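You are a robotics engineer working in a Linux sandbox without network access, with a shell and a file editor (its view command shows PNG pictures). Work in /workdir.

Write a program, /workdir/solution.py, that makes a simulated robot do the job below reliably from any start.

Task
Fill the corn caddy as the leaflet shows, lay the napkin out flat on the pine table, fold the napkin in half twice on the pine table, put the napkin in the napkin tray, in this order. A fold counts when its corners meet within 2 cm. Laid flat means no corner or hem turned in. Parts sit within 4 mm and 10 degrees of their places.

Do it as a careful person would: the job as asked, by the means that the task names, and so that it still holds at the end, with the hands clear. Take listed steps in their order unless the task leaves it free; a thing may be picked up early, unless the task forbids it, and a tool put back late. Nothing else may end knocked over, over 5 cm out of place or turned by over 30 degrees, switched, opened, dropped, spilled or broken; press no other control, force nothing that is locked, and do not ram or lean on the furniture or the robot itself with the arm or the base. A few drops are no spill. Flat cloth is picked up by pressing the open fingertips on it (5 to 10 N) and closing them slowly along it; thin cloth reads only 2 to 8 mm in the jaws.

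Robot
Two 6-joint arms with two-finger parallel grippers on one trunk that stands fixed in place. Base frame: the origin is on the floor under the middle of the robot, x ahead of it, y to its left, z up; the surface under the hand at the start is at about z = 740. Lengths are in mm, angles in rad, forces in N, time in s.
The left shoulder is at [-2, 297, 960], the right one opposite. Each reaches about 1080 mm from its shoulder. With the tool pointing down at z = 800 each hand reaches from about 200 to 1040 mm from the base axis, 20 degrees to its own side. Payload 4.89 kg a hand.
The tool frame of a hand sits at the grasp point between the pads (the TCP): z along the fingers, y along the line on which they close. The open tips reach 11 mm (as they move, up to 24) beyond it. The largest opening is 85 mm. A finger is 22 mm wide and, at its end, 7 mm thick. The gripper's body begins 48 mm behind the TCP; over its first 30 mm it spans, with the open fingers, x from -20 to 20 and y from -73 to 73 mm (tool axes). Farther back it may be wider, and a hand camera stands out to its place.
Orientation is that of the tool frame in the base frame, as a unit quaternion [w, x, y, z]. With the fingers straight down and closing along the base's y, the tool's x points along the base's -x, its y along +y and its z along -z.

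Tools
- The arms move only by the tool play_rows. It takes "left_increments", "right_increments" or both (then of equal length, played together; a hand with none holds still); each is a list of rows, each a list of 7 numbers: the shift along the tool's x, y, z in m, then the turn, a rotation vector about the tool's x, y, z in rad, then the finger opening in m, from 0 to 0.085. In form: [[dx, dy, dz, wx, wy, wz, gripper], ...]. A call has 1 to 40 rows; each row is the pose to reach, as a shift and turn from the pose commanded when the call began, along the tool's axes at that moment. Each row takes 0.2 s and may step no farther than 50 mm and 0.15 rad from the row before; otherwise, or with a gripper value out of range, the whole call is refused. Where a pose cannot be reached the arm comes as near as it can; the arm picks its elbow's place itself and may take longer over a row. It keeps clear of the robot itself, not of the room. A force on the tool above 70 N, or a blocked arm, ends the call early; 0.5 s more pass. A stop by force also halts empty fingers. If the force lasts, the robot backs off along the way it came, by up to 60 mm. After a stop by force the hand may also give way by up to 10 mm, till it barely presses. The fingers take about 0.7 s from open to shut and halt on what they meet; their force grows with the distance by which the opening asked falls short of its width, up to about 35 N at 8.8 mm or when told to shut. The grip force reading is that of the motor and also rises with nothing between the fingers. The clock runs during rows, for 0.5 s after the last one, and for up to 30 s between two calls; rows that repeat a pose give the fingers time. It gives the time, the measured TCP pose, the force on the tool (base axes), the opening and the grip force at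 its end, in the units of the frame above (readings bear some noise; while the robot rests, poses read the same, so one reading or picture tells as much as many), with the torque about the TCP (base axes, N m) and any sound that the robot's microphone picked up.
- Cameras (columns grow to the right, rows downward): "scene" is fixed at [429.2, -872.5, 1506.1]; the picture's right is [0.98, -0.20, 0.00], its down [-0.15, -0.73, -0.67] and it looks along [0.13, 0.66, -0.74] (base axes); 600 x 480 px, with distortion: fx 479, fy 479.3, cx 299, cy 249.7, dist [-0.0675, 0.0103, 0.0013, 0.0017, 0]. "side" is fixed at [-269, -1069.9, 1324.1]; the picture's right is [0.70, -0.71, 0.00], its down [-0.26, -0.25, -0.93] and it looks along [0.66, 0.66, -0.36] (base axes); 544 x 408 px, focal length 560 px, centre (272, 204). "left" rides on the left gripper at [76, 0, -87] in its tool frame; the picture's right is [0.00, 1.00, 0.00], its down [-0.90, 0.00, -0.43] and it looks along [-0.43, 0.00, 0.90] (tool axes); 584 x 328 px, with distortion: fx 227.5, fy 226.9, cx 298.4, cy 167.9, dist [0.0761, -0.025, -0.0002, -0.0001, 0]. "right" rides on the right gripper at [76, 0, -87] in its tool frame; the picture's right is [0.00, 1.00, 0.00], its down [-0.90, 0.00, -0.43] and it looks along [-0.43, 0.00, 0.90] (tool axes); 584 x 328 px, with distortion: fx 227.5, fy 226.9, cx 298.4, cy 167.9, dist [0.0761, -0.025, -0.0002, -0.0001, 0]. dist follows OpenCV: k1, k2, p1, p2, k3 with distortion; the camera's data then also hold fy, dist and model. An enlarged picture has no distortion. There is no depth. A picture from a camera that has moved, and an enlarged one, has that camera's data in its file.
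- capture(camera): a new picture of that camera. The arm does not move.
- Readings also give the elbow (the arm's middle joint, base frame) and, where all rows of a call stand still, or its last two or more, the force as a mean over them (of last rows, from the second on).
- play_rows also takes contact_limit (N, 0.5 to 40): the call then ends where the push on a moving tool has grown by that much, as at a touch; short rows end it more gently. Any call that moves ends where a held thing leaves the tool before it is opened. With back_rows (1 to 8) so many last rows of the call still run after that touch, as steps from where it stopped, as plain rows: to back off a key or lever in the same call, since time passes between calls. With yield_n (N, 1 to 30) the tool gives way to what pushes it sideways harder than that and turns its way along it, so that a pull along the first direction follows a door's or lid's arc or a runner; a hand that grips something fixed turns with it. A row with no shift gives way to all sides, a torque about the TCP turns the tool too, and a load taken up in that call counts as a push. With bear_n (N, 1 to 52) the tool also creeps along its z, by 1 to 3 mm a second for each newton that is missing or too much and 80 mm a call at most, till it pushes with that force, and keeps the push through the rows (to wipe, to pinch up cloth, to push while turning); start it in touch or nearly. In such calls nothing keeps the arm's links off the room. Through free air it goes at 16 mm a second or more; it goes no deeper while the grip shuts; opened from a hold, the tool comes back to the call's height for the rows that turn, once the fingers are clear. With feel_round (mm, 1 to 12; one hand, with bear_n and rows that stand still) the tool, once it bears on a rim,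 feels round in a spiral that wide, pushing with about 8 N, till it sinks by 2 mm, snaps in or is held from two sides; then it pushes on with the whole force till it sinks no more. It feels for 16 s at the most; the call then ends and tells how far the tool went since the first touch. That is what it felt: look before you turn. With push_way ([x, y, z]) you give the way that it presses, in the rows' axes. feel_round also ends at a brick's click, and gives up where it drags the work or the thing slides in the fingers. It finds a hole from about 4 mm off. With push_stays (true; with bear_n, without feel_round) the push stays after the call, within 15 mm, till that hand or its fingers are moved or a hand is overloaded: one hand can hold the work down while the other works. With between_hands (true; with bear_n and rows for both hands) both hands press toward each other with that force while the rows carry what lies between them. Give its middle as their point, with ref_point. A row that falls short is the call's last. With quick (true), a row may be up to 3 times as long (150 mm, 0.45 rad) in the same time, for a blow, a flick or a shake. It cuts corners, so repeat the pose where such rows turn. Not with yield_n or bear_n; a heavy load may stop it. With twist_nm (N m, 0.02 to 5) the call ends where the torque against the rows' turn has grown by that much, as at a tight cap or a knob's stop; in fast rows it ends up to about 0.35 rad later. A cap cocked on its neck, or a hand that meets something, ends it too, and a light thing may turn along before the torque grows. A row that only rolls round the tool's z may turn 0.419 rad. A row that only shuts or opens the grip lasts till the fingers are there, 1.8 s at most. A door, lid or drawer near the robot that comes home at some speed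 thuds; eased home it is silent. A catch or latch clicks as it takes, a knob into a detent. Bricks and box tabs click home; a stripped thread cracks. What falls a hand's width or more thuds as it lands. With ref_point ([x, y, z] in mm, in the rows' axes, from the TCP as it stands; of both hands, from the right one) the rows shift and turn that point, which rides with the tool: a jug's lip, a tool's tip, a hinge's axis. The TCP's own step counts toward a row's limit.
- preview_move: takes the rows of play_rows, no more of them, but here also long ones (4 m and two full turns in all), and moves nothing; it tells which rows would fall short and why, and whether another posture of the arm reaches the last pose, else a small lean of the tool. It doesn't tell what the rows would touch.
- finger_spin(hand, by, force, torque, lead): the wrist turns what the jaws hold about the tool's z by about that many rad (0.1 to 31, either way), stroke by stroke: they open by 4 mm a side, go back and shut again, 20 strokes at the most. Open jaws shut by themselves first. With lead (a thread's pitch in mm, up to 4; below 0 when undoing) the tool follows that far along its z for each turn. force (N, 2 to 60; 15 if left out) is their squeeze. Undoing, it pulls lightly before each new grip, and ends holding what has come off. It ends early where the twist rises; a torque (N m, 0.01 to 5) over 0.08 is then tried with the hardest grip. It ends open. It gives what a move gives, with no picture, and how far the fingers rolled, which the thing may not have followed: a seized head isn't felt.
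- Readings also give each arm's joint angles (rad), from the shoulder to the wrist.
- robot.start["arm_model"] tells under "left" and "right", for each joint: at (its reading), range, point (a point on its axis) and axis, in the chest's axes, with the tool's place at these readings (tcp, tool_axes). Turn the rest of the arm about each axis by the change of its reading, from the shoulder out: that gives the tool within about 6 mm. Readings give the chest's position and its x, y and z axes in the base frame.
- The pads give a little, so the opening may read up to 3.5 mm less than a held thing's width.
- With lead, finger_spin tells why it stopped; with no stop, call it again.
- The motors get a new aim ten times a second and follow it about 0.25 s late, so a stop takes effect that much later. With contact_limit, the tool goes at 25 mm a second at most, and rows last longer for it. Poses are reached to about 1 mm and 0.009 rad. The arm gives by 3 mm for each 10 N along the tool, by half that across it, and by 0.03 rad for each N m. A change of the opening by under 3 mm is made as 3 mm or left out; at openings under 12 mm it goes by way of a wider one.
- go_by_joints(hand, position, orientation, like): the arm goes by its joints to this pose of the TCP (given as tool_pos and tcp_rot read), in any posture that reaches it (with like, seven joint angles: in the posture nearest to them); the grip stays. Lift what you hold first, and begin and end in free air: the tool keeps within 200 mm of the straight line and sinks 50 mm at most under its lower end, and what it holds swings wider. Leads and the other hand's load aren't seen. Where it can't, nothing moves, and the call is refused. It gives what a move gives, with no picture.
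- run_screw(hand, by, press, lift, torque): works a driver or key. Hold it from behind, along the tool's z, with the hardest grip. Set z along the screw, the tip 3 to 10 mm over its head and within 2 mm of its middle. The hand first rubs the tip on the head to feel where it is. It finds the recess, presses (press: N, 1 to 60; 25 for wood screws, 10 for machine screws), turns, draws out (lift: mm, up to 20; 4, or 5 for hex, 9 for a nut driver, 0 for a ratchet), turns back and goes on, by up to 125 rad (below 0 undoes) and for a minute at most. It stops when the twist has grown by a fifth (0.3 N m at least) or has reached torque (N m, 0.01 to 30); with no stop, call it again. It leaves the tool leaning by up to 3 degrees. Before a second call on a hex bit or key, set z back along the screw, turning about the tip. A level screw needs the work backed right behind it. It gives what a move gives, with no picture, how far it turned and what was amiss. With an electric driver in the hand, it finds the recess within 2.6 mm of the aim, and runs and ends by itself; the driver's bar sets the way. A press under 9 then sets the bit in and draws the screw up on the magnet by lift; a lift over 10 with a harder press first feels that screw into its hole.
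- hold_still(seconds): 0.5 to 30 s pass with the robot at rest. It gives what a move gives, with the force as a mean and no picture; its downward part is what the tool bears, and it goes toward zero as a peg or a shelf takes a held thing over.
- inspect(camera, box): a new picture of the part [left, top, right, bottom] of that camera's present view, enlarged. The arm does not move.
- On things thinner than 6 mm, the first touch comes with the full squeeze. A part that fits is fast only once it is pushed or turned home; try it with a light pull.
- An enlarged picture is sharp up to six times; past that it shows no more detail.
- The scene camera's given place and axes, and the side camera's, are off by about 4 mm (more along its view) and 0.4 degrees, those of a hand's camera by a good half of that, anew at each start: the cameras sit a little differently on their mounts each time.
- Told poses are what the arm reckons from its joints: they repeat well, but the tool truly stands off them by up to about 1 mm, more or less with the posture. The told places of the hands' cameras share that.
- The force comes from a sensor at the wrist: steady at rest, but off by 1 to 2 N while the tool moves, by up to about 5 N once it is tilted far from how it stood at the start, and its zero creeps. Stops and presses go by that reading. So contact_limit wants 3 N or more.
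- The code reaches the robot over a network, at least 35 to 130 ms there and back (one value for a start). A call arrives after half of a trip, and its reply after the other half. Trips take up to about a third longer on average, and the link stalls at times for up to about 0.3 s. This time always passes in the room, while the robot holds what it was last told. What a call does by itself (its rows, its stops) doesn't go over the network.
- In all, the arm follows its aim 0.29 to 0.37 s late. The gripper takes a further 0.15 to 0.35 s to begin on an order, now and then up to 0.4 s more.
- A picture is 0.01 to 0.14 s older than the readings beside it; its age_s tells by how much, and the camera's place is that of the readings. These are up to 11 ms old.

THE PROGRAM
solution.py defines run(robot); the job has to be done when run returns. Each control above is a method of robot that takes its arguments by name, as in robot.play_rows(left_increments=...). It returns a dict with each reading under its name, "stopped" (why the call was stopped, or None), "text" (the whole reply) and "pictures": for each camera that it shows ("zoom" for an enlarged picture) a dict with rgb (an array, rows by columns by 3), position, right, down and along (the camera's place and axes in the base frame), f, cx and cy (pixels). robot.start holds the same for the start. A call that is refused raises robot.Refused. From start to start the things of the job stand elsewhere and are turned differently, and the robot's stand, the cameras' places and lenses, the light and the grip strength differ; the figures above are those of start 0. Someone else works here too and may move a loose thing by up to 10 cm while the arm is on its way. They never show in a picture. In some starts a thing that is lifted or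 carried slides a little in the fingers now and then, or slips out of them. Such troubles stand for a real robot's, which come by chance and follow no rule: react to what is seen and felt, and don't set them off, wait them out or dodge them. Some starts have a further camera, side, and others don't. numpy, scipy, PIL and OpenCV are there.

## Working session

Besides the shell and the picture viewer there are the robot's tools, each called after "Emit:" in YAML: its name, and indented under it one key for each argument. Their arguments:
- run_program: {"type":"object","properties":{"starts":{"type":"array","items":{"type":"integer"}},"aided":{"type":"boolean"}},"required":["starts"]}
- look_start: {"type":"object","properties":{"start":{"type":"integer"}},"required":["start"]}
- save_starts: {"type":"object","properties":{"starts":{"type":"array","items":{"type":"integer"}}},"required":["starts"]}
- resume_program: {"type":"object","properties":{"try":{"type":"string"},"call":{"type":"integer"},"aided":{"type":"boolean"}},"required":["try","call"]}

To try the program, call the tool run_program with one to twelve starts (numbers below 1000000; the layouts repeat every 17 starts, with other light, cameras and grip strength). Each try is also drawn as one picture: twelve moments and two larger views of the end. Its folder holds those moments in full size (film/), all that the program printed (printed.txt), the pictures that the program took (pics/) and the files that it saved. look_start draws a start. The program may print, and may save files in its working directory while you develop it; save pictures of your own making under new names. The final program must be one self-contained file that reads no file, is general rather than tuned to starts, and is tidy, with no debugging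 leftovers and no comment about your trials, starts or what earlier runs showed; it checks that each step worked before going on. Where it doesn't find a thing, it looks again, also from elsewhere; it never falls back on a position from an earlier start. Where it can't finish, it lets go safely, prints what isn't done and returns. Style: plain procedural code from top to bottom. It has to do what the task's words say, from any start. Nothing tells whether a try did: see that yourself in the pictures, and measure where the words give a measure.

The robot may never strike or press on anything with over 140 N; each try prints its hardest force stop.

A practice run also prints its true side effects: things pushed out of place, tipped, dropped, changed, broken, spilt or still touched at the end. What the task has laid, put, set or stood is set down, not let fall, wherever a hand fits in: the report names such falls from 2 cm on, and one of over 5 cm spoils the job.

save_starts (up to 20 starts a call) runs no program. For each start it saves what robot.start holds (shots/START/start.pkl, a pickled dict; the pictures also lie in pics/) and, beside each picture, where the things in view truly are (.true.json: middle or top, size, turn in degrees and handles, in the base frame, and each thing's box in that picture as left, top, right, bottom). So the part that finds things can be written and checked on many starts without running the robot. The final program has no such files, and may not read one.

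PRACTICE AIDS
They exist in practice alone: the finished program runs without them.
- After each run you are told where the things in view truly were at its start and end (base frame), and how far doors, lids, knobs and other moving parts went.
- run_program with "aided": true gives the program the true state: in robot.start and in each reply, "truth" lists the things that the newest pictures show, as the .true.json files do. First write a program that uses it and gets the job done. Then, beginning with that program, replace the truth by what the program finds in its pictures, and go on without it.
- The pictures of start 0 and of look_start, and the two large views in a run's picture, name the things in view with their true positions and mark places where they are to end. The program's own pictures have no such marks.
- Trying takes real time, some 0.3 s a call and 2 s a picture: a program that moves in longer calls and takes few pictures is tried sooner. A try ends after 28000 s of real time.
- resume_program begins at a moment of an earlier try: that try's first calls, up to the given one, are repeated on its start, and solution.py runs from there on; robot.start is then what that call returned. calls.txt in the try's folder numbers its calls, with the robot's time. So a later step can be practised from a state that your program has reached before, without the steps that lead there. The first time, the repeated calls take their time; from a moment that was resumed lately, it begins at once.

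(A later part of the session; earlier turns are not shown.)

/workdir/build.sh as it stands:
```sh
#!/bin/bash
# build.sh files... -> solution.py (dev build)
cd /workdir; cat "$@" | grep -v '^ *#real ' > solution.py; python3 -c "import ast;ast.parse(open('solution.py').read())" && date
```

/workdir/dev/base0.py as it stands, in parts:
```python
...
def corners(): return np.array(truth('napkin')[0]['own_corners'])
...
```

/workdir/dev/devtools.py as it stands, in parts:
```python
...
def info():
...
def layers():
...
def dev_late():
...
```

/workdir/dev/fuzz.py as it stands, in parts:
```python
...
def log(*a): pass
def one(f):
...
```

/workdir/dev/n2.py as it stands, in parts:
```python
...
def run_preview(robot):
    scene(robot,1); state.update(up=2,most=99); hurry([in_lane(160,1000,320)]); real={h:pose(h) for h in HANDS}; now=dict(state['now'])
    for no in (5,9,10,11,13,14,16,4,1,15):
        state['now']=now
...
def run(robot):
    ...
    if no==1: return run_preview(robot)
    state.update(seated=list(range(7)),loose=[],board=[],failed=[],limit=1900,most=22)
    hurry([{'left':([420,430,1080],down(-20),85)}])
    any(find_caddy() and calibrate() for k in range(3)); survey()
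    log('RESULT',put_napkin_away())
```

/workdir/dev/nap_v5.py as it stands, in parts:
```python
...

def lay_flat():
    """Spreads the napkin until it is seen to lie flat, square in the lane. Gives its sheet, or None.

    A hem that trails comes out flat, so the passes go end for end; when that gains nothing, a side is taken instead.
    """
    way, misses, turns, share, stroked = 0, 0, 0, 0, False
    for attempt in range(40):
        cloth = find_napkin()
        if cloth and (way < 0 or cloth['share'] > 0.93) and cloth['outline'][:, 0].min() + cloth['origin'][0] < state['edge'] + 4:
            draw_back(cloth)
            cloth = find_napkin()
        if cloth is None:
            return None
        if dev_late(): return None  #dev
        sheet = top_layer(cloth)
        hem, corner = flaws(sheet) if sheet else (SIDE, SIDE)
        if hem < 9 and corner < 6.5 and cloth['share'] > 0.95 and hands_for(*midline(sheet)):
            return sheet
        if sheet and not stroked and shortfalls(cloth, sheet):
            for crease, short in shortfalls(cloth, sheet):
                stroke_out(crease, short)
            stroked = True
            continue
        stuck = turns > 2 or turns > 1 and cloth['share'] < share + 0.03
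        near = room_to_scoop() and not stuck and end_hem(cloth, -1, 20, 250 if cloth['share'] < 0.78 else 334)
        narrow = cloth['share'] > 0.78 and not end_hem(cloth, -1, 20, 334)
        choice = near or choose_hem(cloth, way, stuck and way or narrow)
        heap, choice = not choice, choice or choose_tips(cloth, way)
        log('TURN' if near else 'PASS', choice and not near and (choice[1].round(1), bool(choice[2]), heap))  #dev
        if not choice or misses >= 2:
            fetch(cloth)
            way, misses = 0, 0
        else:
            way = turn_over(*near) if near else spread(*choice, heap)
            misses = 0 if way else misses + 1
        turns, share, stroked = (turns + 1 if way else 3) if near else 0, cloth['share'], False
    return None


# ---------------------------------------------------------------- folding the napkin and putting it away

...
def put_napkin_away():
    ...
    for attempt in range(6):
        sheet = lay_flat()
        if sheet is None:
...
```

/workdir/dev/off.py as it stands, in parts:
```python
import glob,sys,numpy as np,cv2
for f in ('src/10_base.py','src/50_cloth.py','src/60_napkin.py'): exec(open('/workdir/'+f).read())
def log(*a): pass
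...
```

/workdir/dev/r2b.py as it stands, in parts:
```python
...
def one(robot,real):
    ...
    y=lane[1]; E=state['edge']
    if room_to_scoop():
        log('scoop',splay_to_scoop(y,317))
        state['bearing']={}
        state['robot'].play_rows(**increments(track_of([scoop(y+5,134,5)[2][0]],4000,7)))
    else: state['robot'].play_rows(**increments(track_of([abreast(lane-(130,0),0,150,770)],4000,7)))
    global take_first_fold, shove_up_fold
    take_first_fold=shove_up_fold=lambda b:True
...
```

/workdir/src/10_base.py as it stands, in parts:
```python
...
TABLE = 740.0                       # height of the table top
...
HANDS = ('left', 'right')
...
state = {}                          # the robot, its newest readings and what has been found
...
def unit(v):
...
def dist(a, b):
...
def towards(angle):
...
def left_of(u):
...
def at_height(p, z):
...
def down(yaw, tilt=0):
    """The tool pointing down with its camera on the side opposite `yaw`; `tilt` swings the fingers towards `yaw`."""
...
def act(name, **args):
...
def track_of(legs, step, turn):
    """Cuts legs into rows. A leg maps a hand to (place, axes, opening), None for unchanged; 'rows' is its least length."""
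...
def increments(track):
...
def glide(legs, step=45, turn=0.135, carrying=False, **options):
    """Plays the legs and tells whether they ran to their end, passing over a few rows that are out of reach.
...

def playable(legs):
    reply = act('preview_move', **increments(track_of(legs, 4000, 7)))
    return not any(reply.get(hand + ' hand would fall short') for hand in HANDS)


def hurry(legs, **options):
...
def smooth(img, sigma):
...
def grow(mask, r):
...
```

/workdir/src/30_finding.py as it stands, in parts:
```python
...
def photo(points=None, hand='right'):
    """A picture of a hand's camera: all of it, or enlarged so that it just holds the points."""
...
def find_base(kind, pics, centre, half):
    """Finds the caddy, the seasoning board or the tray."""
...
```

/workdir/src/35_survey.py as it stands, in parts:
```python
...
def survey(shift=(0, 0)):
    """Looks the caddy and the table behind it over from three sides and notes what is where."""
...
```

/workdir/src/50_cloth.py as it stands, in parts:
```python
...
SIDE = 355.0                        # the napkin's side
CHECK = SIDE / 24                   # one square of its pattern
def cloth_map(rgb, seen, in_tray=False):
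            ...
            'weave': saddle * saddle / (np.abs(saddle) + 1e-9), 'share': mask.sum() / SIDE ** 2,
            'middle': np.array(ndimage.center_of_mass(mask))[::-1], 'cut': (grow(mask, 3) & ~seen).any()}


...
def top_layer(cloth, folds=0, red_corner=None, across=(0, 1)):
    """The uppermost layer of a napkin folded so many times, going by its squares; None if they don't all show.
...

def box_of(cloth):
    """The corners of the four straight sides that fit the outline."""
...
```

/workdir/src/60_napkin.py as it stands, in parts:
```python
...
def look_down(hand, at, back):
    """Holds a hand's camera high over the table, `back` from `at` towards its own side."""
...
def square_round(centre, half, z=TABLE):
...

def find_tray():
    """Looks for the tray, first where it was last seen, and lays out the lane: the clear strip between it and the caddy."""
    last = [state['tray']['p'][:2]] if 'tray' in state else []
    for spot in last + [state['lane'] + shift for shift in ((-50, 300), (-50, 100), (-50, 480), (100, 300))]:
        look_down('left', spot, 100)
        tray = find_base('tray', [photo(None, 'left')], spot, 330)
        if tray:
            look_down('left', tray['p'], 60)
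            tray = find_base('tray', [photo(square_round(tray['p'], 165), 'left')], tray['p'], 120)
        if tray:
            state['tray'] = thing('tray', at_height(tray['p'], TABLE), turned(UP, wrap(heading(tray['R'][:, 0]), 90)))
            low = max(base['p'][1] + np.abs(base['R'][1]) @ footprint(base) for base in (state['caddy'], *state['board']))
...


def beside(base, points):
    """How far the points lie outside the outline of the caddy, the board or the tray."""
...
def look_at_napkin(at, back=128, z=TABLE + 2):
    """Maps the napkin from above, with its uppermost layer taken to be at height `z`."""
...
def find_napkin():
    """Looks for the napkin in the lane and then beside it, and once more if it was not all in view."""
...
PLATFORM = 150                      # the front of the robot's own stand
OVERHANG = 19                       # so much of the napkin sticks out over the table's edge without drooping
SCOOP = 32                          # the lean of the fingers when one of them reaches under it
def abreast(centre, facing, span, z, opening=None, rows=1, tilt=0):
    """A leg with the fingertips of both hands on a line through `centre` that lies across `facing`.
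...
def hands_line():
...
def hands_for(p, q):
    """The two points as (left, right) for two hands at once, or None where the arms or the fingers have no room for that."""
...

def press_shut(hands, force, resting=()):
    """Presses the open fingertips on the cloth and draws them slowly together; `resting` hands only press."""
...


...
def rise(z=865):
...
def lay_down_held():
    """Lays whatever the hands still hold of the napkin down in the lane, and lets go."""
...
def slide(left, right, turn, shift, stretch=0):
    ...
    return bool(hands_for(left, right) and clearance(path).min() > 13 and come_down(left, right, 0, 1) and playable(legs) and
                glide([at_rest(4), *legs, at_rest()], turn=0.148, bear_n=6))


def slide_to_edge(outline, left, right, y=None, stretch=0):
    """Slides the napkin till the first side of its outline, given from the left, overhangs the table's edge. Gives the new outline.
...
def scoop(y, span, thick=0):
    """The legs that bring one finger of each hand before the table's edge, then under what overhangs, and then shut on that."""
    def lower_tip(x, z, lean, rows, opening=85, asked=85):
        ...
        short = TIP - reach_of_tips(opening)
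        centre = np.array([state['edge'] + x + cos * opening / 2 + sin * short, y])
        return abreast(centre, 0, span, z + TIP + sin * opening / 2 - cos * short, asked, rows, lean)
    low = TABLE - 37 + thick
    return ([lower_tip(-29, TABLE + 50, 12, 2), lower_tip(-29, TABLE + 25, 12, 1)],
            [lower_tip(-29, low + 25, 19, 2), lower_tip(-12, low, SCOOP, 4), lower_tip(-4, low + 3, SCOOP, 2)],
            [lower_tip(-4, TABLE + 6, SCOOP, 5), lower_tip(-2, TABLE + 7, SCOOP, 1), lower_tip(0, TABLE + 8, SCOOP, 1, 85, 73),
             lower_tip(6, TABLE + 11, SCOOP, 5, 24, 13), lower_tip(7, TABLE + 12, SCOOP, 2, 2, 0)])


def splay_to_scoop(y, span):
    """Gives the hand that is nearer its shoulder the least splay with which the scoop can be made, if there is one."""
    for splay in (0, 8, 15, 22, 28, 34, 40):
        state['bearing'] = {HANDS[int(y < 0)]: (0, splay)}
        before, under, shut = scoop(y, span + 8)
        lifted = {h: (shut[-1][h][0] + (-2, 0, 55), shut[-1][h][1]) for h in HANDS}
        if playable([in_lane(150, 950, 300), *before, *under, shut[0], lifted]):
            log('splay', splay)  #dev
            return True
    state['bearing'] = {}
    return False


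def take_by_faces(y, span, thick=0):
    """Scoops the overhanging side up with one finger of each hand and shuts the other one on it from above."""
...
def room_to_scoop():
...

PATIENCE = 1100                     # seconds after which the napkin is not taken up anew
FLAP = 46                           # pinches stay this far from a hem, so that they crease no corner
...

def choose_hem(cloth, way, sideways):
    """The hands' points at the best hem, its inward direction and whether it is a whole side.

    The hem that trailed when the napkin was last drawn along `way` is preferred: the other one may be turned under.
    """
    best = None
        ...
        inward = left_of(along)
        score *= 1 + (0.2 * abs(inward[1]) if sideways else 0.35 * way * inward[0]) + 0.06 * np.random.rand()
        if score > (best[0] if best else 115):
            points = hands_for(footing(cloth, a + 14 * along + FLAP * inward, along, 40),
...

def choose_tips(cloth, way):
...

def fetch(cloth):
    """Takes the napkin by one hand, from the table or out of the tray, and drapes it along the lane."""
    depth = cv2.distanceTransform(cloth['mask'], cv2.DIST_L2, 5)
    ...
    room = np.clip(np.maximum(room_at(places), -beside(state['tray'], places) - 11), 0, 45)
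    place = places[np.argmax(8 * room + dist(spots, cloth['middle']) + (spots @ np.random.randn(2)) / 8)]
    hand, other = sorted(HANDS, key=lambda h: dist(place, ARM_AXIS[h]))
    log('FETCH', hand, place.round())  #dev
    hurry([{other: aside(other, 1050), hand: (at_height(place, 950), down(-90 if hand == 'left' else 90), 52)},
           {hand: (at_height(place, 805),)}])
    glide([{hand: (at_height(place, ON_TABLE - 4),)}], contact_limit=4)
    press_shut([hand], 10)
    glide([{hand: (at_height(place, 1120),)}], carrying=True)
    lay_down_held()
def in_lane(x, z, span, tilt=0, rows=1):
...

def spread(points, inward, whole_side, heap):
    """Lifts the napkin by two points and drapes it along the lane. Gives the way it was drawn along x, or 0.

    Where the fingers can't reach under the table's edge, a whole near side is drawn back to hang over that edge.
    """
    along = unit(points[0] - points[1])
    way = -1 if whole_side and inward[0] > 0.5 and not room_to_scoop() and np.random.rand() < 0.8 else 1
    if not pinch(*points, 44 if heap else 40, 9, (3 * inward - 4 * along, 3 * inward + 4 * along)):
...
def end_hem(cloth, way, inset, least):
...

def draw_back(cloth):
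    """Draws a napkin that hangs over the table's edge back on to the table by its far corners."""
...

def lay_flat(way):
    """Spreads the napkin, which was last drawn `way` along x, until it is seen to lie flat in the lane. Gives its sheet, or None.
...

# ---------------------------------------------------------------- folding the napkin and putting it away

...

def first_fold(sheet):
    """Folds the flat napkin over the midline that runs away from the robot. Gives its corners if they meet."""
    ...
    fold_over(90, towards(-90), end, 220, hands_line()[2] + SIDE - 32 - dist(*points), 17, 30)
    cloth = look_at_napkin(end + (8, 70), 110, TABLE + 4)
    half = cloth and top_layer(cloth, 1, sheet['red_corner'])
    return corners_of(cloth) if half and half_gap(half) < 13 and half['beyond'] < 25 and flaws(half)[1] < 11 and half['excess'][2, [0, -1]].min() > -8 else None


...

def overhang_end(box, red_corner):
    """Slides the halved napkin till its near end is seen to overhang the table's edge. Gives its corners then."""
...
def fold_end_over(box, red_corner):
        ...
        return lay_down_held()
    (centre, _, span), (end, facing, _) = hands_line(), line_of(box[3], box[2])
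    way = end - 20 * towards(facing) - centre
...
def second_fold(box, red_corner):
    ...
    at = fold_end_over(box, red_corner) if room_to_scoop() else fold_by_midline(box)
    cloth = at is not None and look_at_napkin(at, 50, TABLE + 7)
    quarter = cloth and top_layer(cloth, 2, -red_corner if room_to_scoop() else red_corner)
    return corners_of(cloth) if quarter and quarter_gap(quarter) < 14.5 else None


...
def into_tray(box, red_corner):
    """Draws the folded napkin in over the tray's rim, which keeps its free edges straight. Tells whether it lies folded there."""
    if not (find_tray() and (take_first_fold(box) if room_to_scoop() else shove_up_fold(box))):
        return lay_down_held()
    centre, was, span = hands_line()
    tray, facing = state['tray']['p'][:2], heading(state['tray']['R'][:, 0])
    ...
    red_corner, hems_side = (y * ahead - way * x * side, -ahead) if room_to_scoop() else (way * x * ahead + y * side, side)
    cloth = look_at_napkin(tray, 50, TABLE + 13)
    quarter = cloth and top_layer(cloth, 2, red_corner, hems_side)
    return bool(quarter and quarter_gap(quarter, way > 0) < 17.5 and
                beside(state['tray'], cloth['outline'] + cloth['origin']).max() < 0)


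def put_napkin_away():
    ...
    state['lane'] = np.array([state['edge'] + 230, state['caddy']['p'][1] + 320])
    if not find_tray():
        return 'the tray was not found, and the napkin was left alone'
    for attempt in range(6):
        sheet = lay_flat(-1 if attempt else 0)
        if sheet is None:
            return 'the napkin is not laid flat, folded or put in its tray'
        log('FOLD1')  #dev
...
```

View /workdir/v/m.png

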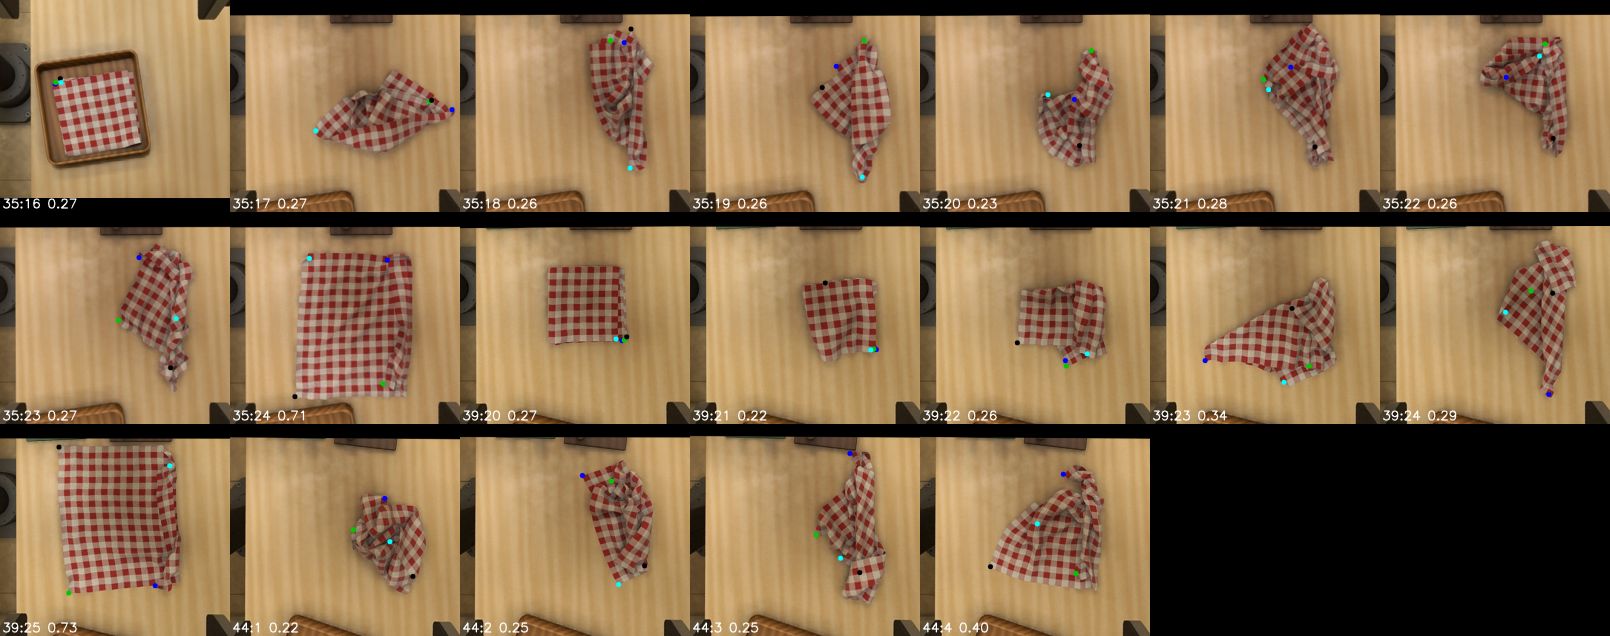

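```bash
cd /workdir; cp src/60_napkin.py dev/nap_v6.py; python3 - <<'E'
import re
def sub(f,a,b):
    s=open(f).read(); assert s.count(a)==1,(s.count(a),a); open(f,'w').write(s.replace(a,b))
N='src/60_napkin.py'; C='src/50_cloth.py'; B='src/10_base.py'
sub(B,'''def playable(legs):
    reply = act('preview_move', **increments(track_of(legs, 4000, 7)))
    return not any(reply.get(hand + ' hand would fall short') for hand in HANDS)
''','''def falling_short(legs):
    reply = act('preview_move', **increments(track_of(legs, 4000, 7)))
    return [hand for hand in HANDS if reply.get(hand + ' hand would fall short')]


def playable(legs):
    return not falling_short(legs)
''')
sub(C,"""            'middle': np.array(ndimage.center_of_mass(mask))[::-1], 'cut': (grow(mask, 3) & ~seen).any()}""",
"""            'middle': np.array(ndimage.center_of_mass(mask))[::-1], 'cut': (grow(mask, 3) & ~seen).any(),
            'light': np.log(smooth(rgb[..., 0], 0.6) + 4)}""")
sub(C,'''def box_of(cloth):''','''def dog_eared(cloth, layer, end):
    """Whether the dark edge of a turned-in tip crosses the corner square at this end (0 or -1) of the layer's first side."""
    rim = layer['rim']
    sides = unit((rim[[0, 3], [3, -4]] if end == 0 else rim[[0, 1], [-4, 3]]) - rim[0, end])
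    inward = np.linspace(0.25, 0.8, 12)[:, None]
    across = np.linspace(-0.7, 0.7, 9) * np.minimum(inward - 0.15, 0.85 - inward)
    points = rim[0, end] - cloth['origin'] + CHECK * np.dstack([inward + across, inward - across]) @ sides
    light = ndimage.map_coordinates(cloth['light'], points.T[::-1], order=1).mean(0)
    return (np.minimum(np.maximum.accumulate(light), np.maximum.accumulate(light[::-1])[::-1]) - light).max() > 0.07


def box_of(cloth):''')
sub(N,'''def find_tray():
    """Looks for the tray, first where it was last seen, and lays out the lane: the clear strip between it and the caddy."""
    last = [state['tray']['p'][:2]] if 'tray' in state else []
    for spot in last + [state['lane'] + shift for shift in ((-50, 300), (-50, 100), (-50, 480), (100, 300))]:
        look_down('left', spot, 100)
        tray = find_base('tray', [photo(None, 'left')], spot, 330)
        if tray:
            look_down('left', tray['p'], 60)
            tray = find_base('tray', [photo(square_round(tray['p'], 165), 'left')], tray['p'], 120)
        if tray:
''','''def tray_near(spot):
    """The tray, once two looks at it agree."""
    look_down('left', spot, 100)
    tray = find_base('tray', [photo(None, 'left')], spot, 330)
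    for back in (60, 40, 80):
        if not tray:
            break
        look_down('left', tray['p'], back)
        before, tray = tray['p'], find_base('tray', [photo(square_round(tray['p'], 165), 'left')], tray['p'], 330)
        if tray and dist(before[:2], tray['p'][:2]) < 20:
            return tray
    return None


def find_tray():
    """Looks for the tray, first where it was last seen, and lays out the lane: the clear strip between it and the caddy."""
    last = [state['tray']['p'][:2]] if 'tray' in state else []
    for spot in last + [state['lane'] + shift for shift in ((-50, 300), (-50, 100), (-50, 480), (100, 300))]:
        tray = tray_near(spot)
        if tray:
''')
sub(N,'''def press_shut(hands, force, resting=()):''','''def false_push(hands):
    """The most that the sensor of one of these free hands reads as an upward push."""
    log('zero', [state['now'][hand + '_force'] for hand in HANDS])  #dev
    return float(np.clip(max(state['now'][hand + '_force'][2] for hand in hands), 0, 4))


def press_shut(hands, force, resting=()):''')
sub(N,"turn=0.148, bear_n=6))","turn=0.148, bear_n=6 + false_push(HANDS)))")
sub(N,"""        centre = np.array([state['edge'] + x + cos * opening / 2 + sin * short, y])""",
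"""        centre = np.array([max(state['edge'] + x + cos * opening / 2 + sin * short, PLATFORM + 116), y])""")
sub(N,'''    """Gives the hand that is nearer its shoulder the least splay with which the scoop can be made, if there is one."""
    for splay in (0, 8, 15, 22, 28, 34, 40):
        state['bearing'] = {HANDS[int(y < 0)]: (0, splay)}
        before, under, shut = scoop(y, span + 8)
        lifted = {h: (shut[-1][h][0] + (-2, 0, 55), shut[-1][h][1]) for h in HANDS}
        if playable([in_lane(150, 950, 300), *before, *under, shut[0], lifted]):
            log('splay', splay)  #dev
            return True
''','''    """Gives each hand the least splay with which the scoop can be made, and tells whether there is one."""
    state['bearing'] = {hand: (0, 0) for hand in HANDS}
    while max(splay for _, splay in state['bearing'].values()) <= 42:
        before, under, shut = scoop(y, span + 8)
        lifted = {h: (shut[-1][h][0] + (-2, 0, 55), shut[-1][h][1]) for h in HANDS}
        short = falling_short([in_lane(150, 950, 300), *before, *under, shut[0], shut[-1], lifted])
        if not short:
            log('splay', state['bearing'])  #dev
            return True
        for hand in short:
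            state['bearing'][hand] = (0, state['bearing'][hand][1] + 7)
''')
sub(N,"PATIENCE = 1100 ","PATIENCE = 1600 ")
sub(N,'''def choose_hem(cloth, way, sideways):
    """The hands' points at the best hem, its inward direction and whether it is a whole side.

    The hem that trailed when the napkin was last drawn along `way` is preferred: the other one may be turned under.
    """''','''def choose_hem(cloth, way, sideways, loose):
    """The hands' points at the best hem, its inward direction and whether it is a whole side.

    Preferred are the `loose` side of a fold and the hem that trailed when the napkin was last drawn along `way`.
    """''')
sub(N,"+ 0.06 * np.random.rand()\n","- 0.6 * inward @ loose + 0.06 * np.random.rand()\n")
sub(N,'''def fetch(cloth):
    """Takes the napkin by one hand, from the table or out of the tray, and drapes it along the lane."""''',
'''def fetch(cloth, loose):
    """Takes the napkin by one hand, from the table or out of the tray, and drapes it along the lane.

    Where a `loose` corner is known to lie that way, only its uppermost layer is pinched, so that the folds fall open.
    """''')
sub(N,"""    place = places[np.argmax(8 * room + dist(spots, cloth['middle']) + (spots @ np.random.randn(2)) / 8)]
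""","""    place = places[np.argmax(8 * room + dist(spots, cloth['middle']) + spots @ (3 * loose + np.random.randn(2) / 8))]
    opening, force = (38, 8) if loose.any() else (52, 10)
""")
sub(N,"down(-90 if hand == 'left' else 90), 52)},","down(-90 if hand == 'left' else 90), opening)},")
sub(N,"    press_shut([hand], 10)\n    glide([{hand: (at_height(place, 1120),)}], carrying=True)","    press_shut([hand], force)\n    log('pinch', info())  #dev\n    glide([{hand: (at_height(place, 1120),)}], carrying=True)")
sub(N,"def spread(points, inward, whole_side, heap):","def spread(points, inward, whole_side, heap, scooping):")
sub(N,"    Where the fingers can't reach under the table's edge, a whole","    Without `scooping` under the table's edge, a whole")
sub(N,"and not room_to_scoop() and np.random.rand() < 0.8","and not scooping and np.random.rand() < 0.8")
s=open(N).read(); i=s.index('def lay_flat(way):'); j=s.index('# ---------------------------------------------------------------- folding the napkin')
s=s[:i]+'''def lay_flat():
    """Spreads the napkin until it is seen to lie flat in the lane. Gives its sheet, or None.

    A hem that trails comes out flat, so the passes go end for end; when that gains nothing, a side is taken instead.
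    """
    way, misses, turns, bundles, share, stroked = 0, 0, 0, 0, 0, False
    scoops = 3 * room_to_scoop()
    while state['now']['clock'] < PATIENCE:
        cloth, loose = find_napkin(), state.pop('open side', np.zeros(2))
        if cloth and (way < 0 or loose.any() or cloth['share'] > 0.93) and overhangs(cloth):
            draw_back(cloth)
            cloth = find_napkin()
        if cloth is None:
            return None
        if dev_late(): return None  #dev
        sheet = top_layer(cloth)
        hem, corner = flaws(sheet) if sheet else (SIDE, SIDE)
        if hem < 9 and corner < 6.5 and cloth['share'] > 0.95 and hands_for(*midline(sheet)):
            return sheet
        if sheet and not stroked and shortfalls(cloth, sheet):
            for crease, short in shortfalls(cloth, sheet):
                stroke_out(crease, short)
            stroked = True
            continue
        bundles = bundles + 1 if cloth['share'] < 0.33 else 0
        stuck = turns > 2 or turns > 1 and cloth['share'] < share + 0.03
        near = scoops and not (stuck or loose.any()) and end_hem(cloth, -1, 24, 250 if cloth['share'] < 0.78 else 334)
        narrow = cloth['share'] > 0.78 and not end_hem(cloth, -1, 24, 334)
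        hem = choose_hem(cloth, way, stuck and way or narrow, loose)
        choice = hem or not (loose.any() or bundles > 2) and choose_tips(cloth, way)
        log('TURN' if near else 'PASS', choice and not near and (choice[1].round(1), bool(choice[2]), not hem))  #dev
        if misses >= 2 or not (near or choice):
            fetch(cloth, np.array([-way, 0]) if bundles > 2 else loose)
            way, misses, bundles = int(loose.any() or bundles > 2), 0, 0
        else:
            way = turn_over(*near) if near else spread(*choice, not hem, scoops)
            misses, scoops = 0 if way else misses + 1, scoops - bool(near and not way)
        turns, share, stroked = (turns + 1 if way else 3) if near else 0, cloth['share'], False
    return None


'''+s[j:]
open(N,'w').write(s)
sub(N,'''def draw_back(cloth):''','''def overhangs(cloth):
    return cloth['outline'][:, 0].min() + cloth['origin'][0] < state['edge'] + 4


def draw_back(cloth):''')
sub(N,'''    cloth = look_at_napkin(end + (8, 70), 110, TABLE + 4)
    half = cloth and top_layer(cloth, 1, sheet['red_corner'])
    return corners_of(cloth) if half and half_gap(half) < 13 and half['beyond'] < 25 and flaws(half)[1] < 11 and half['excess'][2, [0, -1]].min() > -8 else None
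''','''    state['open side'] = towards(90)
    cloth = look_at_napkin(end + (8, 70), 110, TABLE + 4)
    return corners_of(cloth) if neat_half(cloth, sheet['red_corner']) else None
''')
sub(N,'''def first_fold(sheet):''','''def neat_half(cloth, red_corner):
    half = cloth and top_layer(cloth, 1, red_corner)
    if half: log('ears', dog_eared(cloth, half, 0), dog_eared(cloth, half, -1), half['excess'][2, [0, -1]].min())  #dev
    return bool(half and half_gap(half) < 13 and half['beyond'] < 25 and flaws(half)[1] < 11 and
                half['excess'][2, [0, -1]].min() > -8 and not dog_eared(cloth, half, 0) and not dog_eared(cloth, half, -1))


def first_fold(sheet):''')
s=open(N).read(); i=s.index('def overhang_end('); j=s.index("    (centre, _, span), (end, facing, _) = hands_line()")
s=s[:i]+'''def neat_quarter(cloth, most, red_corner, hems_side=(0, 1), mirrored=False):
    quarter = cloth and top_layer(cloth, 2, red_corner, hems_side)
    if quarter: log('ears', dog_eared(cloth, quarter, -mirrored), quarter['excess'].min())  #dev
    return bool(quarter and quarter_gap(quarter, mirrored) < most and quarter['excess'].min() > -12 and
                not dog_eared(cloth, quarter, -mirrored))


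def overhang_end(box, red_corner):
    """Slides the halved napkin till its near end is seen to overhang the table's edge. Gives its corners then."""
    for allowed in (6, 7, 10):
        inset = max(29, state['edge'] + 16 - box[:2, 0].min())
        aim = slide_to_edge(box, within(box, 0, 18, inset), within(box, 1, inset, 18))
        rise()
        cloth = look_at_napkin((box if aim is None else aim).mean(0), 110, TABLE + 4)
        half = cloth and top_layer(cloth, 1, red_corner)
        if not half:
            break
        box = half['rim'][:, -1]
        log('overhang', (state['edge'] - box[:2, 0]).round())  #dev
        if np.abs(state['edge'] - OVERHANG - box[:2, 0]).max() < allowed:
            return box
    return None


def take_both_layers(box, red_corner):
    """Takes the near end of the halved napkin by its faces, once more if the jaws got one layer only. Gives its corners."""
    for attempt in range(2):
        box = overhang_end(box, red_corner)
        if box is None:
            break
        hurry([abreast(box[:2].mean(0) + (60, 0), 0, 240, 950, 85)])
        if take_by_faces(box[:2, 1].mean(), dist(*box[:2]) - 32) and max(map(width, HANDS)) > 1.75:
            return box
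        lay_down_held()
        cloth = look_at_napkin(box.mean(0), 110, TABLE + 4)
        if not neat_half(cloth, red_corner):
            break
        box = corners_of(cloth)
    return None


def fold_end_over(box, red_corner):
    """Lays the near end of the halved napkin on its far end. Gives the middle of the result."""
    box = take_both_layers(box, red_corner)
    if box is None:
        return None
'''+s[j:]
open(N,'w').write(s)
sub(N,'''    cloth = at is not None and look_at_napkin(at, 50, TABLE + 7)
    quarter = cloth and top_layer(cloth, 2, -red_corner if room_to_scoop() else red_corner)
    return corners_of(cloth) if quarter and quarter_gap(quarter) < 14.5 else None
''','''    if at is None:
        return None
    state['open side'] = towards(45)
    cloth = look_at_napkin(at, 50, TABLE + 7)
    return corners_of(cloth) if neat_quarter(cloth, 14.5, -red_corner if room_to_scoop() else red_corner) else None
''')
sub(N,'''    if not (find_tray() and (take_first_fold(box) if room_to_scoop() else shove_up_fold(box))):
        return lay_down_held()
''','''    if not find_tray():
        return False
    state['open side'] = towards(-45 if room_to_scoop() else 45)
    if not (take_first_fold(box) if room_to_scoop() else shove_up_fold(box)):
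        return lay_down_held()
''')
sub(N,'''    cloth = look_at_napkin(tray, 50, TABLE + 13)
    quarter = cloth and top_layer(cloth, 2, red_corner, hems_side)
    return bool(quarter and quarter_gap(quarter, way > 0) < 17.5 and
                beside(state['tray'], cloth['outline'] + cloth['origin']).max() < 0)
''','''    state['open side'] = unit(hems_side + way * left_of(hems_side))
    find_tray()
    cloth = look_at_napkin(state['tray']['p'][:2], 50, TABLE + 13)
    return (neat_quarter(cloth, 17.5, red_corner, hems_side, way > 0) and
            beside(state['tray'], cloth['outline'] + cloth['origin']).max() < 0)
''')
sub(N,"sheet = lay_flat(-1 if attempt else 0)","sheet = lay_flat()")
sub(N,"for attempt in range(6):\n        sheet","for attempt in range(8):\n        sheet")
E
grep -n "def find_base" -A32 src/30_finding.py; python3 dev/names.py; cat dev/fuzz.py | head -60
```

```text
178:def find_base(kind, pics, centre, half):
179-    """Finds the caddy, the seasoning board or the tray."""
180-    found = []
181-    for near in patches({'caddy': 'green', 'board': 'brown', 'tray': 'tan'}[kind], pics, centre, half, [TABLE + 8], 170, 3):
182-        rough = search(kind, near, TABLE, [turned(UP, a) for a in range(0, 360, 12)], 32, pics)[0]
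183-        for flip in (0, 180):
184-            close = search(kind, rough['p'][:2], TABLE, [turned(UP, flip + a) @ rough['R'] for a in range(-6, 7, 3)], 8, pics)[0]
185-            found.append(rated(fit(close, pics, FLAT, (9, 4, 2)), pics))
186-    best = max(found, key=lambda item: item['merit'], default=None)
187-    return best if best and best['met'] > 0.3 and best['like'] > 0.35 else None
188-
189-
190-def support(point, bases):
191-    """The height of what a thing at this point rests on."""
192-    for base in bases:
193-        half = SHAPES[base['kind']]['pieces'][0]['half']
194-        if (np.abs((at_height(point, TABLE) - base['p']) @ base['R']) < half + 1).all():
195-            return TABLE + half[2] + 0.5
196-    return TABLE
197-
198-
199-def postures_of(tilts, step):
200-    return [turned(UP, a) @ turned([0, 1, 0], tilt) for tilt in tilts for a in range(0, 360, step if tilt % 180 else 360)]
201-
202-
203-def best_of(rough, pics, known):
204-    found = [rated(fit(item, pics, LOOSE, (7, 4, 2), known), pics, known) for item in rough]
205-    dev_found(rough and rough[0]['kind'], found)  #dev
206-    return max((item for item in found if believable(item, known)), key=lambda item: item['merit'], default=None)
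207-
208-
209-def find_part(kind, pics, centre, half, known, guesses=()):
210-    """Finds a loose part among what is not yet accounted for: standing or lying, and failing that askew on something."""
twice run
undefined traceback 2084
undefined glob 2162
unused ['startno', 'shot', 'scene_shot', 'corner_shots', 'resumed', 'tray_view', 'counter', 'scene', 'rel']
import glob,sys,traceback,numpy as np
from multiprocessing import Pool
exec(open('/workdir/solution.py').read())
def log(*a): pass
def one(f):
    no=int(f.split('start')[1].split('/')[0])%17
    try:
        layout(no); d=np.load(f); out=[]
        for tray in (False,True):
            c=cloth_map(d['rgb'],d['seen'],tray)
            if not c: continue
            c['origin']=d['o']
            s=top_layer(c)
            if s: flaws(s); shortfalls(c,s); hands_for(*midline(s))
            for rc in ((1,1),(-1,1)):
                h=top_layer(c,1,np.array(rc)); h and half_gap(h); q=top_layer(c,2,np.array(rc)); q and quarter_gap(q)
            corners_of(c)
            if not tray:
                end_hem(c,-1,24,250); end_hem(c,1,12,260); a=choose_hem(c,1,0); b=choose_tips(c,-1)
                if not a and not b: out.append('nochoice %.2f'%c['share'])
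        return f,out
    except Exception: return f,traceback.format_exc()[-400:]
fs=sorted(glob.glob('runs/0[45]*_start*/map*.npz'))
print(len(fs))
with Pool(8) as p:
    for f,o in p.imap(one,fs):
        if o: print(f,o)
```

```bash
cd /workdir; python3 - <<'E'
def sub(f,a,b):
    s=open(f).read(); assert s.count(a)==1,(s.count(a),a); open(f,'w').write(s.replace(a,b))
N='src/60_napkin.py'
sub(N,"way, misses, bundles = int(loose.any() or bundles > 2), 0, 0","way, misses, bundles = 1, 0, 0")
sub('dev/n2.py',"limit=1900","limit=3000")
sub('dev/n2.py',"""survey()
    log('RESULT',put_napkin_away())""","""survey()
    while not dev_late(): log('RESULT',put_napkin_away(),layers())""")
sub('dev/n2.py',"(5,9,10,11,13,14,16,4,1,15)","(10,13,14,11,9,16,5)")
sub('dev/fuzz.py',"h and half_gap(h); q=top_layer(c,2,np.array(rc)); q and quarter_gap(q)","neat_half(c,np.array(rc)); neat_quarter(c,14,np.array(rc)); neat_quarter(c,14,np.array(rc),(1,0),True)")
sub('dev/fuzz.py',"choose_hem(c,1,0)","choose_hem(c,1,0,np.array([0,1.]))")
sub('dev/fuzz.py',"runs/0[45]*","runs/05[23]*")
E
./build.sh src/*.py dev/devtools.py dev/caddytools.py dev/n2.py; python3 dev/names.py; timeout 500 python3 dev/fuzz.py | tail
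```

```text
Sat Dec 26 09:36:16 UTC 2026
twice dev_keep
twice run
undefined traceback 2165
undefined glob 2243
undefined V 2312
unused ['shot', 'scene_shot', 'corner_shots', 'resumed', 'tray_view', 'counter', 'rel', 'dev_save']
218
runs/053_start34/map09.npz ['nochoice 0.25']
runs/053_start35/map14.npz ['nochoice 0.26']
runs/053_start35/map16.npz ['nochoice 0.27']
runs/053_start37/map09.npz ['nochoice 0.26']
runs/053_start38/map15.npz ['nochoice 0.26']
runs/053_start41/map18.npz ['nochoice 0.23']
runs/053_start43/map08.npz ['nochoice 0.24']
runs/053_start45/map10.npz ['nochoice 0.25']
runs/053_start49/map13.npz ['nochoice 0.25']
```

Emit:
run_program:
  starts: [1]
  aided: true

```text
start 1: the program ran to its end; ended at 24 s after 293 calls; force stops 0; side effects: none; picture: runs/054_start1/film.png
truly, at the start (base frame, mm): corn caddy middle [504.0, -323.0, 756.0], turned -90.0 degrees; salt shaker middle [671.0, -564.0, 757.0], turned 8.0 degrees; chili shaker middle [660.0, -464.0, 757.0], turned 171.0 degrees; lavender shaker middle [765.0, -459.0, 772.0], turned 2.0 degrees; butter cup middle [634.0, -326.0, 772.0], turned -105.0 degrees; butter cup lid middle [827.0, -289.0, 752.0], turned 101.0 degrees; corn holder middle [737.0, -273.0, 761.0], turned -146.0 degrees; corn holder middle [754.0, -222.0, 749.0], turned 2.0 degrees; napkin middle [686.0, 20.0, 762.0], its own corners [[660.0, -83.0, 741.0], [605.0, 23.0, 742.0], [780.0, 108.0, 741.0], [678.0, 28.0, 777.0]], 21% lying open; pine table top [798.0, -190.0, 740.0], turned 90.0 degrees; napkin tray top [548.0, 330.0, 746.0], turned -98.0 degrees; seasoning board middle [672.0, -307.0, 758.0], turned -90.0 degrees; napkin tray middle [548.0, 330.0, 755.0], turned -98.0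 degrees
truly, at the end (base frame, mm): corn caddy middle [504.0, -323.0, 756.0], turned -90.0 degrees; salt shaker middle [671.0, -564.0, 757.0], turned 8.0 degrees; chili shaker middle [660.0, -464.0, 757.0], turned 171.0 degrees; lavender shaker middle [765.0, -459.0, 772.0], turned 2.0 degrees; butter cup middle [634.0, -326.0, 772.0], turned -105.0 degrees; butter cup lid middle [827.0, -289.0, 752.0], turned 101.0 degrees; corn holder middle [737.0, -273.0, 761.0], turned -146.0 degrees; corn holder middle [754.0, -222.0, 749.0], turned 2.0 degrees; napkin middle [686.0, 20.0, 762.0], its own corners [[660.0, -83.0, 741.0], [605.0, 23.0, 742.0], [780.0, 108.0, 741.0], [678.0, 28.0, 777.0]], 21% lying open; pine table top [798.0, -190.0, 740.0], turned 90.0 degrees; napkin tray top [548.0, 330.0, 746.0], turned -98.0 degrees; napkin tray middle [548.0, 330.0, 755.0], turned -98.0 degrees; seasoning board middle [672.0, -307.0, 758.0], turned -90.0 degrees
```

```bash
cd /workdir; grep -vE 'zero|gap|ears|pinch|lifted|faces|under' runs/054_start1/log.txt | cut -d' ' -f2- | cut -c1-150 | head -120
```

```text
scene 1 403.0 [633.  -0.] [548. 330.] -8
scene 10 253.0 [ 483. -108.] [435. 234.] 19
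TURN False
   pre left [253.  24. 773.] (row 21: the arm would meet the robot's body; short by 8.0 mm and 0.0 rad
   pre right [ 263. -240.  810.] (row 5: the arm would meet the robot's body; short by 33.0 mm and 0.035 rad
   pre left [253.  21. 774.] (row 21: the arm would meet the robot's body; short by 8.0 mm and 0.0 rad
   pre right [ 263. -238.  812.] (row 5: the arm would meet the robot's body; short by 5.0 mm and 0.0 rad
   pre left [252.  18. 775.] (row 21: the arm would meet the robot's body; short by 8.0 mm and 0.0 rad
   pre right [ 260. -235.  755.] (row 8: the arm would meet the robot's body; short by 16.0 mm and 0.07 rad
   pre left [333.  24. 883.] (row 4: the arm would meet the other arm; short by 45.0 mm and 0.052 rad
   pre right [ 274. -232.  739.] (row 13: the arm would meet the other arm; short by 4.0 mm and 0.0 rad
   pre left [403.  30. 952.] (row 3: the arm would meet the other arm; short by 31.0 mm and 0.105 rad
   pre right [ 403. -247.  952.] (row 3: the arm would meet the other arm; short by 32.0 mm and 0.07 rad
   pre left [403.  28. 952.] (row 3: the arm would meet the other arm; short by 56.0 mm and 0.209 rad
   pre right [ 403. -245.  952.] (row 3: the arm would meet the other arm; short by 57.0 mm and 0.157 rad
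   pre left [403.  26. 951.] (row 3: the arm would meet the other arm; short by 74.0 mm and 0.332 rad
   pre right [ 403. -242.  951.] (row 3: the arm would meet the other arm; short by 69.0 mm and 0.209 rad
FOLD1
FOLD2
PASS False
FETCH left [446. 303.]
LOST [[446,303,1120],[453,-418,1050]] [2.5, 85.0]
RESULT the napkin is not laid flat, folded or put in its tray
scene 13 253.0 [483. -78.] [436. 259.] 0
TURN False
   pre left [253.  54. 773.] (row 21: the arm would meet the robot's body; short by 8.0 mm and 0.0 rad
   pre right [ 263. -210.  810.] (row 5: the arm would meet the robot's body; short by 8.0 mm and 0.0 rad
   pre left [253.  51. 774.] (row 21: the arm would meet the robot's body; short by 8.0 mm and 0.0 rad
   pre right [ 261. -207.  770.] (row 7: the arm would meet the robot's body; short by 4.0 mm and 0.017 rad
   pre left [252.  48. 775.] (row 21: the arm would meet the robot's body; short by 9.0 mm and 0.0 rad
   pre right [ 252. -204.  775.] (row 21: the arm would meet the robot's body; short by 8.0 mm and 0.0 rad
   pre left [333.  54. 883.] (row 4: the arm would meet the other arm; short by 50.0 mm and 0.052 rad
   pre right [ 274. -202.  739.] (row 13: the arm would meet the other arm; short by 4.0 mm and 0.0 rad
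   pre left [403.  61. 952.] (row 3: the arm would meet the other arm; short by 31.0 mm and 0.105 rad
   pre right [ 403. -217.  952.] (row 3: the arm would meet the other arm; short by 32.0 mm and 0.07 rad
   pre left [403.  58. 952.] (row 3: the arm would meet the other arm; short by 56.0 mm and 0.209 rad
   pre right [ 403. -214.  952.] (row 3: the arm would meet the other arm; short by 57.0 mm and 0.157 rad
splay {'left': (0, 42), 'right': (0, 42)}
SHORT come_down left [417.  79. 934.] (row 4: the arm would meet the other arm; short by 12.0 mm and 0.035 rad
SHORT come_down right [ 435. -192.  985.] (row 4: the arm would meet the other arm; short by 13.0 mm and 0.035 rad
   pre left [399.   3. 771.] (row 2: the arm would meet the other arm; short by 119.0 mm and 0.419 rad
   pre right [ 411. -223.  771.] (row 2: the arm would meet the other arm; short by 107.0 mm and 0.401 rad
LOST [[399,3,771],[411,-223,771]] [2.5, 2.5]
FOLD1
FOLD2
PASS False
FETCH left [447. 325.]
LOST [[447,325,1120],[453,-388,1050]] [2.5, 85.0]
RESULT the napkin is not laid flat, folded or put in its tray
scene 14 253.0 [483.  18.] [388. 362.] 2
TURN False
   pre left [253. 150. 773.] (row 21: the arm would meet the robot's body; short by 8.0 mm and 0.0 rad
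   pre right [ 253. -114.  773.] (row 21: the arm would meet the robot's body; short by 7.0 mm and 0.0 rad
   pre left [253. 147. 774.] (row 21: the arm would meet the robot's body; short by 8.0 mm and 0.0 rad
   pre right [ 253. -111.  774.] (row 21: the arm would meet the robot's body; short by 8.0 mm and 0.0 rad
   pre left [252. 144. 775.] (row 21: the arm would meet the robot's body; short by 9.0 mm and 0.0 rad
   pre right [ 252. -108.  775.] (row 21: the arm would meet the robot's body; short by 8.0 mm and 0.0 rad
   pre left [333. 150. 883.] (row 4: the arm would meet the other arm; short by 54.0 mm and 0.052 rad
   pre right [ 274. -105.  739.] (row 13: the arm would meet the other arm; short by 3.0 mm and 0.0 rad
   pre left [403. 157. 952.] (row 3: the arm would meet the other arm; short by 31.0 mm and 0.105 rad
   pre right [ 403. -121.  952.] (row 3: the arm would meet the other arm; short by 33.0 mm and 0.07 rad
   pre left [403. 154. 952.] (row 3: the arm would meet the other arm; short by 56.0 mm and 0.209 rad
   pre right [ 403. -118.  952.] (row 3: the arm would meet the other arm; short by 58.0 mm and 0.157 rad
splay {'left': (0, 42), 'right': (0, 42)}
SHORT come_down left [417. 175. 934.] (row 4: the arm would meet the other arm; short by 12.0 mm and 0.035 rad
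SHORT come_down right [435. -96. 985.] (row 4: the arm would meet the other arm; short by 13.0 mm and 0.035 rad
   pre left [399.  99. 771.] (row 2: the arm would meet the other arm; short by 113.0 mm and 0.419 rad
   pre right [ 411. -127.  771.] (row 2: the arm would meet the other arm; short by 107.0 mm and 0.401 rad
LOST [[399,99,771],[411,-127,771]] [2.5, 2.5]
FOLD1
FOLD2
PASS False
FETCH left [446. 429.]
LOST [[446,429,1120],[453,-292,1050]] [2.5, 85.0]
RESULT the napkin is not laid flat, folded or put in its tray
scene 11 203.0 [433.  -6.] [349. 335.] 7
PASS (array([ 0.7, -0.7]), False, True)
PASS (array([-0.4,  0.9]), False, False)
PASS (array([1., 0.]), True, False)
SHORT spread left [199. 153. 777.] (row 17: the arm would meet the robot's body; short by 21.0 mm and 0.035 rad
SHORT spread right [ 199. -164.  777.] (row 17: the arm would meet the robot's body; short by 21.0 mm and 0.035 rad
FOLD1
FOLD2
PASS False
FETCH left [405. 404.]
LOST [[405,404,1120],[403,-316,1050]] [2.5, 85.0]
RESULT the napkin is not laid flat, folded or put in its tray
scene 9 303.0 [533. -48.] [477. 319.] 23
TURN False
   pre right [ 298. -180.  773.] (row 21: the arm would meet the robot's body; short by 12.0 mm and 0.0 rad
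splay {'left': (0, 0), 'right': (0, 7)}
FOLD1
FOLD2
PASS False
FETCH left [496. 363.]
LOST [[496,363,1120],[503,-358,1050]] [2.5, 85.0]
RESULT the napkin is not laid flat, folded or put in its tray
scene 16 303.0 [533. -92.] [442. 249.] 5
TURN False
   pre right [ 312. -224.  769.] (row 7: the arm would meet the robot's body; short by 11.0 mm and 0.035 rad
   pre right [ 320. -221.  737.] (row 12: the arm would meet the robot's body; short by 3.0 mm and 0.035 rad
splay {'left': (0, 0), 'right': (0, 14)}
FOLD1
FOLD2
PASS False
FETCH left [496. 320.]
LOST [[496,320,1120],[503,-402,1050]] [2.5, 85.0]
RESULT the napkin is not laid flat, folded or put in its tray
scene 5 403.0 [633.   2.] [577. 358.] 14
TURN False
splay {'left': (0, 0), 'right': (0, 0)}
FOLD1
FOLD2
PASS False
FETCH left [596. 414.]
LOST [[596,414,1120],[603,-308,1050]] [2.5, 85.0]
RESULT the napkin is not laid flat, folded or put in its tray
```

```bash
cd /workdir; python3 - <<'E'
def sub(f,a,b):
    s=open(f).read(); assert s.count(a)==1,(s.count(a),a); open(f,'w').write(s.replace(a,b))
N='src/60_napkin.py'
sub(N,"max(state['edge'] + x + cos * opening / 2 + sin * short, PLATFORM + 116), y","state['edge'] + x + cos * opening / 2 + sin * short, y")
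sub(N,"    low = TABLE - 37 + thick\n","    low, cramped = TABLE - 37 + thick, state['edge'] - PLATFORM < 130\n")
sub(N,"lower_tip(6, TABLE + 11, SCOOP, 5, 24, 13), lower_tip(7, TABLE + 12, SCOOP, 2, 2, 0)])","lower_tip(6, TABLE + 11, SCOOP - 3 * cramped, 5, 24, 13), lower_tip(7, TABLE + 12, SCOOP - 5 * cramped, 2, 2, 0)])")
sub(N,"while max(splay for _, splay in state['bearing'].values()) <= 42:","while sum(splay for _, splay in state['bearing'].values()) <= 42:")
sub('dev/n2.py',"    log('RESULT',put_napkin_away())\n\ndef dev_keep","""    if room_to_scoop():
        log('scoop',splay_to_scoop(lane[1],317)); state['bearing']={}
        for y,span,thick in ((-72,145,0),(lane[1],145,0),(10,134,5),(60,134,5)):
            a,b,c=scoop(max(y,-72),span,thick); log('fold',y,falling_short([in_lane(150,950,300),*a,*b,*c]))

def dev_keep""")
sub('dev/n2.py',"(10,13,14,11,9,16,5)","(10,13,14,9,16)")
E
./build.sh src/*.py dev/devtools.py dev/caddytools.py dev/n2.py
```

```text
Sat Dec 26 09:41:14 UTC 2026
```

Emit:
run_program:
  starts: [1]
  aided: true

```text
start 1: the program ran to its end; ended at 4 s after 42 calls; force stops 0; side effects: none; picture: runs/055_start1/film.png
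truly, at the start (base frame, mm): corn caddy middle [504.0, -323.0, 756.0], turned -90.0 degrees; salt shaker middle [671.0, -564.0, 757.0], turned 8.0 degrees; chili shaker middle [660.0, -464.0, 757.0], turned 171.0 degrees; lavender shaker middle [765.0, -459.0, 772.0], turned 2.0 degrees; butter cup middle [634.0, -326.0, 772.0], turned -105.0 degrees; butter cup lid middle [827.0, -289.0, 752.0], turned 101.0 degrees; corn holder middle [737.0, -273.0, 761.0], turned -146.0 degrees; corn holder middle [754.0, -222.0, 749.0], turned 2.0 degrees; napkin middle [686.0, 20.0, 762.0], its own corners [[660.0, -83.0, 741.0], [605.0, 23.0, 742.0], [780.0, 108.0, 741.0], [678.0, 28.0, 777.0]], 21% lying open; pine table top [798.0, -190.0, 740.0], turned 90.0 degrees; napkin tray top [548.0, 330.0, 746.0], turned -98.0 degrees; seasoning board middle [672.0, -307.0, 758.0], turned -90.0 degrees; napkin tray middle [548.0, 330.0, 755.0], turned -98.0 degrees
truly, at the end (base frame, mm): corn caddy middle [504.0, -323.0, 756.0], turned -90.0 degrees; salt shaker middle [671.0, -564.0, 757.0], turned 8.0 degrees; chili shaker middle [660.0, -464.0, 757.0], turned 171.0 degrees; lavender shaker middle [765.0, -459.0, 772.0], turned 2.0 degrees; butter cup middle [634.0, -326.0, 772.0], turned -105.0 degrees; butter cup lid middle [827.0, -289.0, 752.0], turned 101.0 degrees; corn holder middle [737.0, -273.0, 761.0], turned -146.0 degrees; corn holder middle [754.0, -222.0, 749.0], turned 2.0 degrees; napkin middle [686.0, 20.0, 762.0], its own corners [[660.0, -83.0, 741.0], [605.0, 23.0, 742.0], [780.0, 108.0, 741.0], [678.0, 28.0, 777.0]], 21% lying open; pine table top [798.0, -190.0, 740.0], turned 90.0 degrees; napkin tray top [548.0, 330.0, 746.0], turned -98.0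 degrees; napkin tray middle [548.0, 330.0, 755.0], turned -98.0 degrees; seasoning board middle [672.0, -307.0, 758.0], turned -90.0 degrees
```

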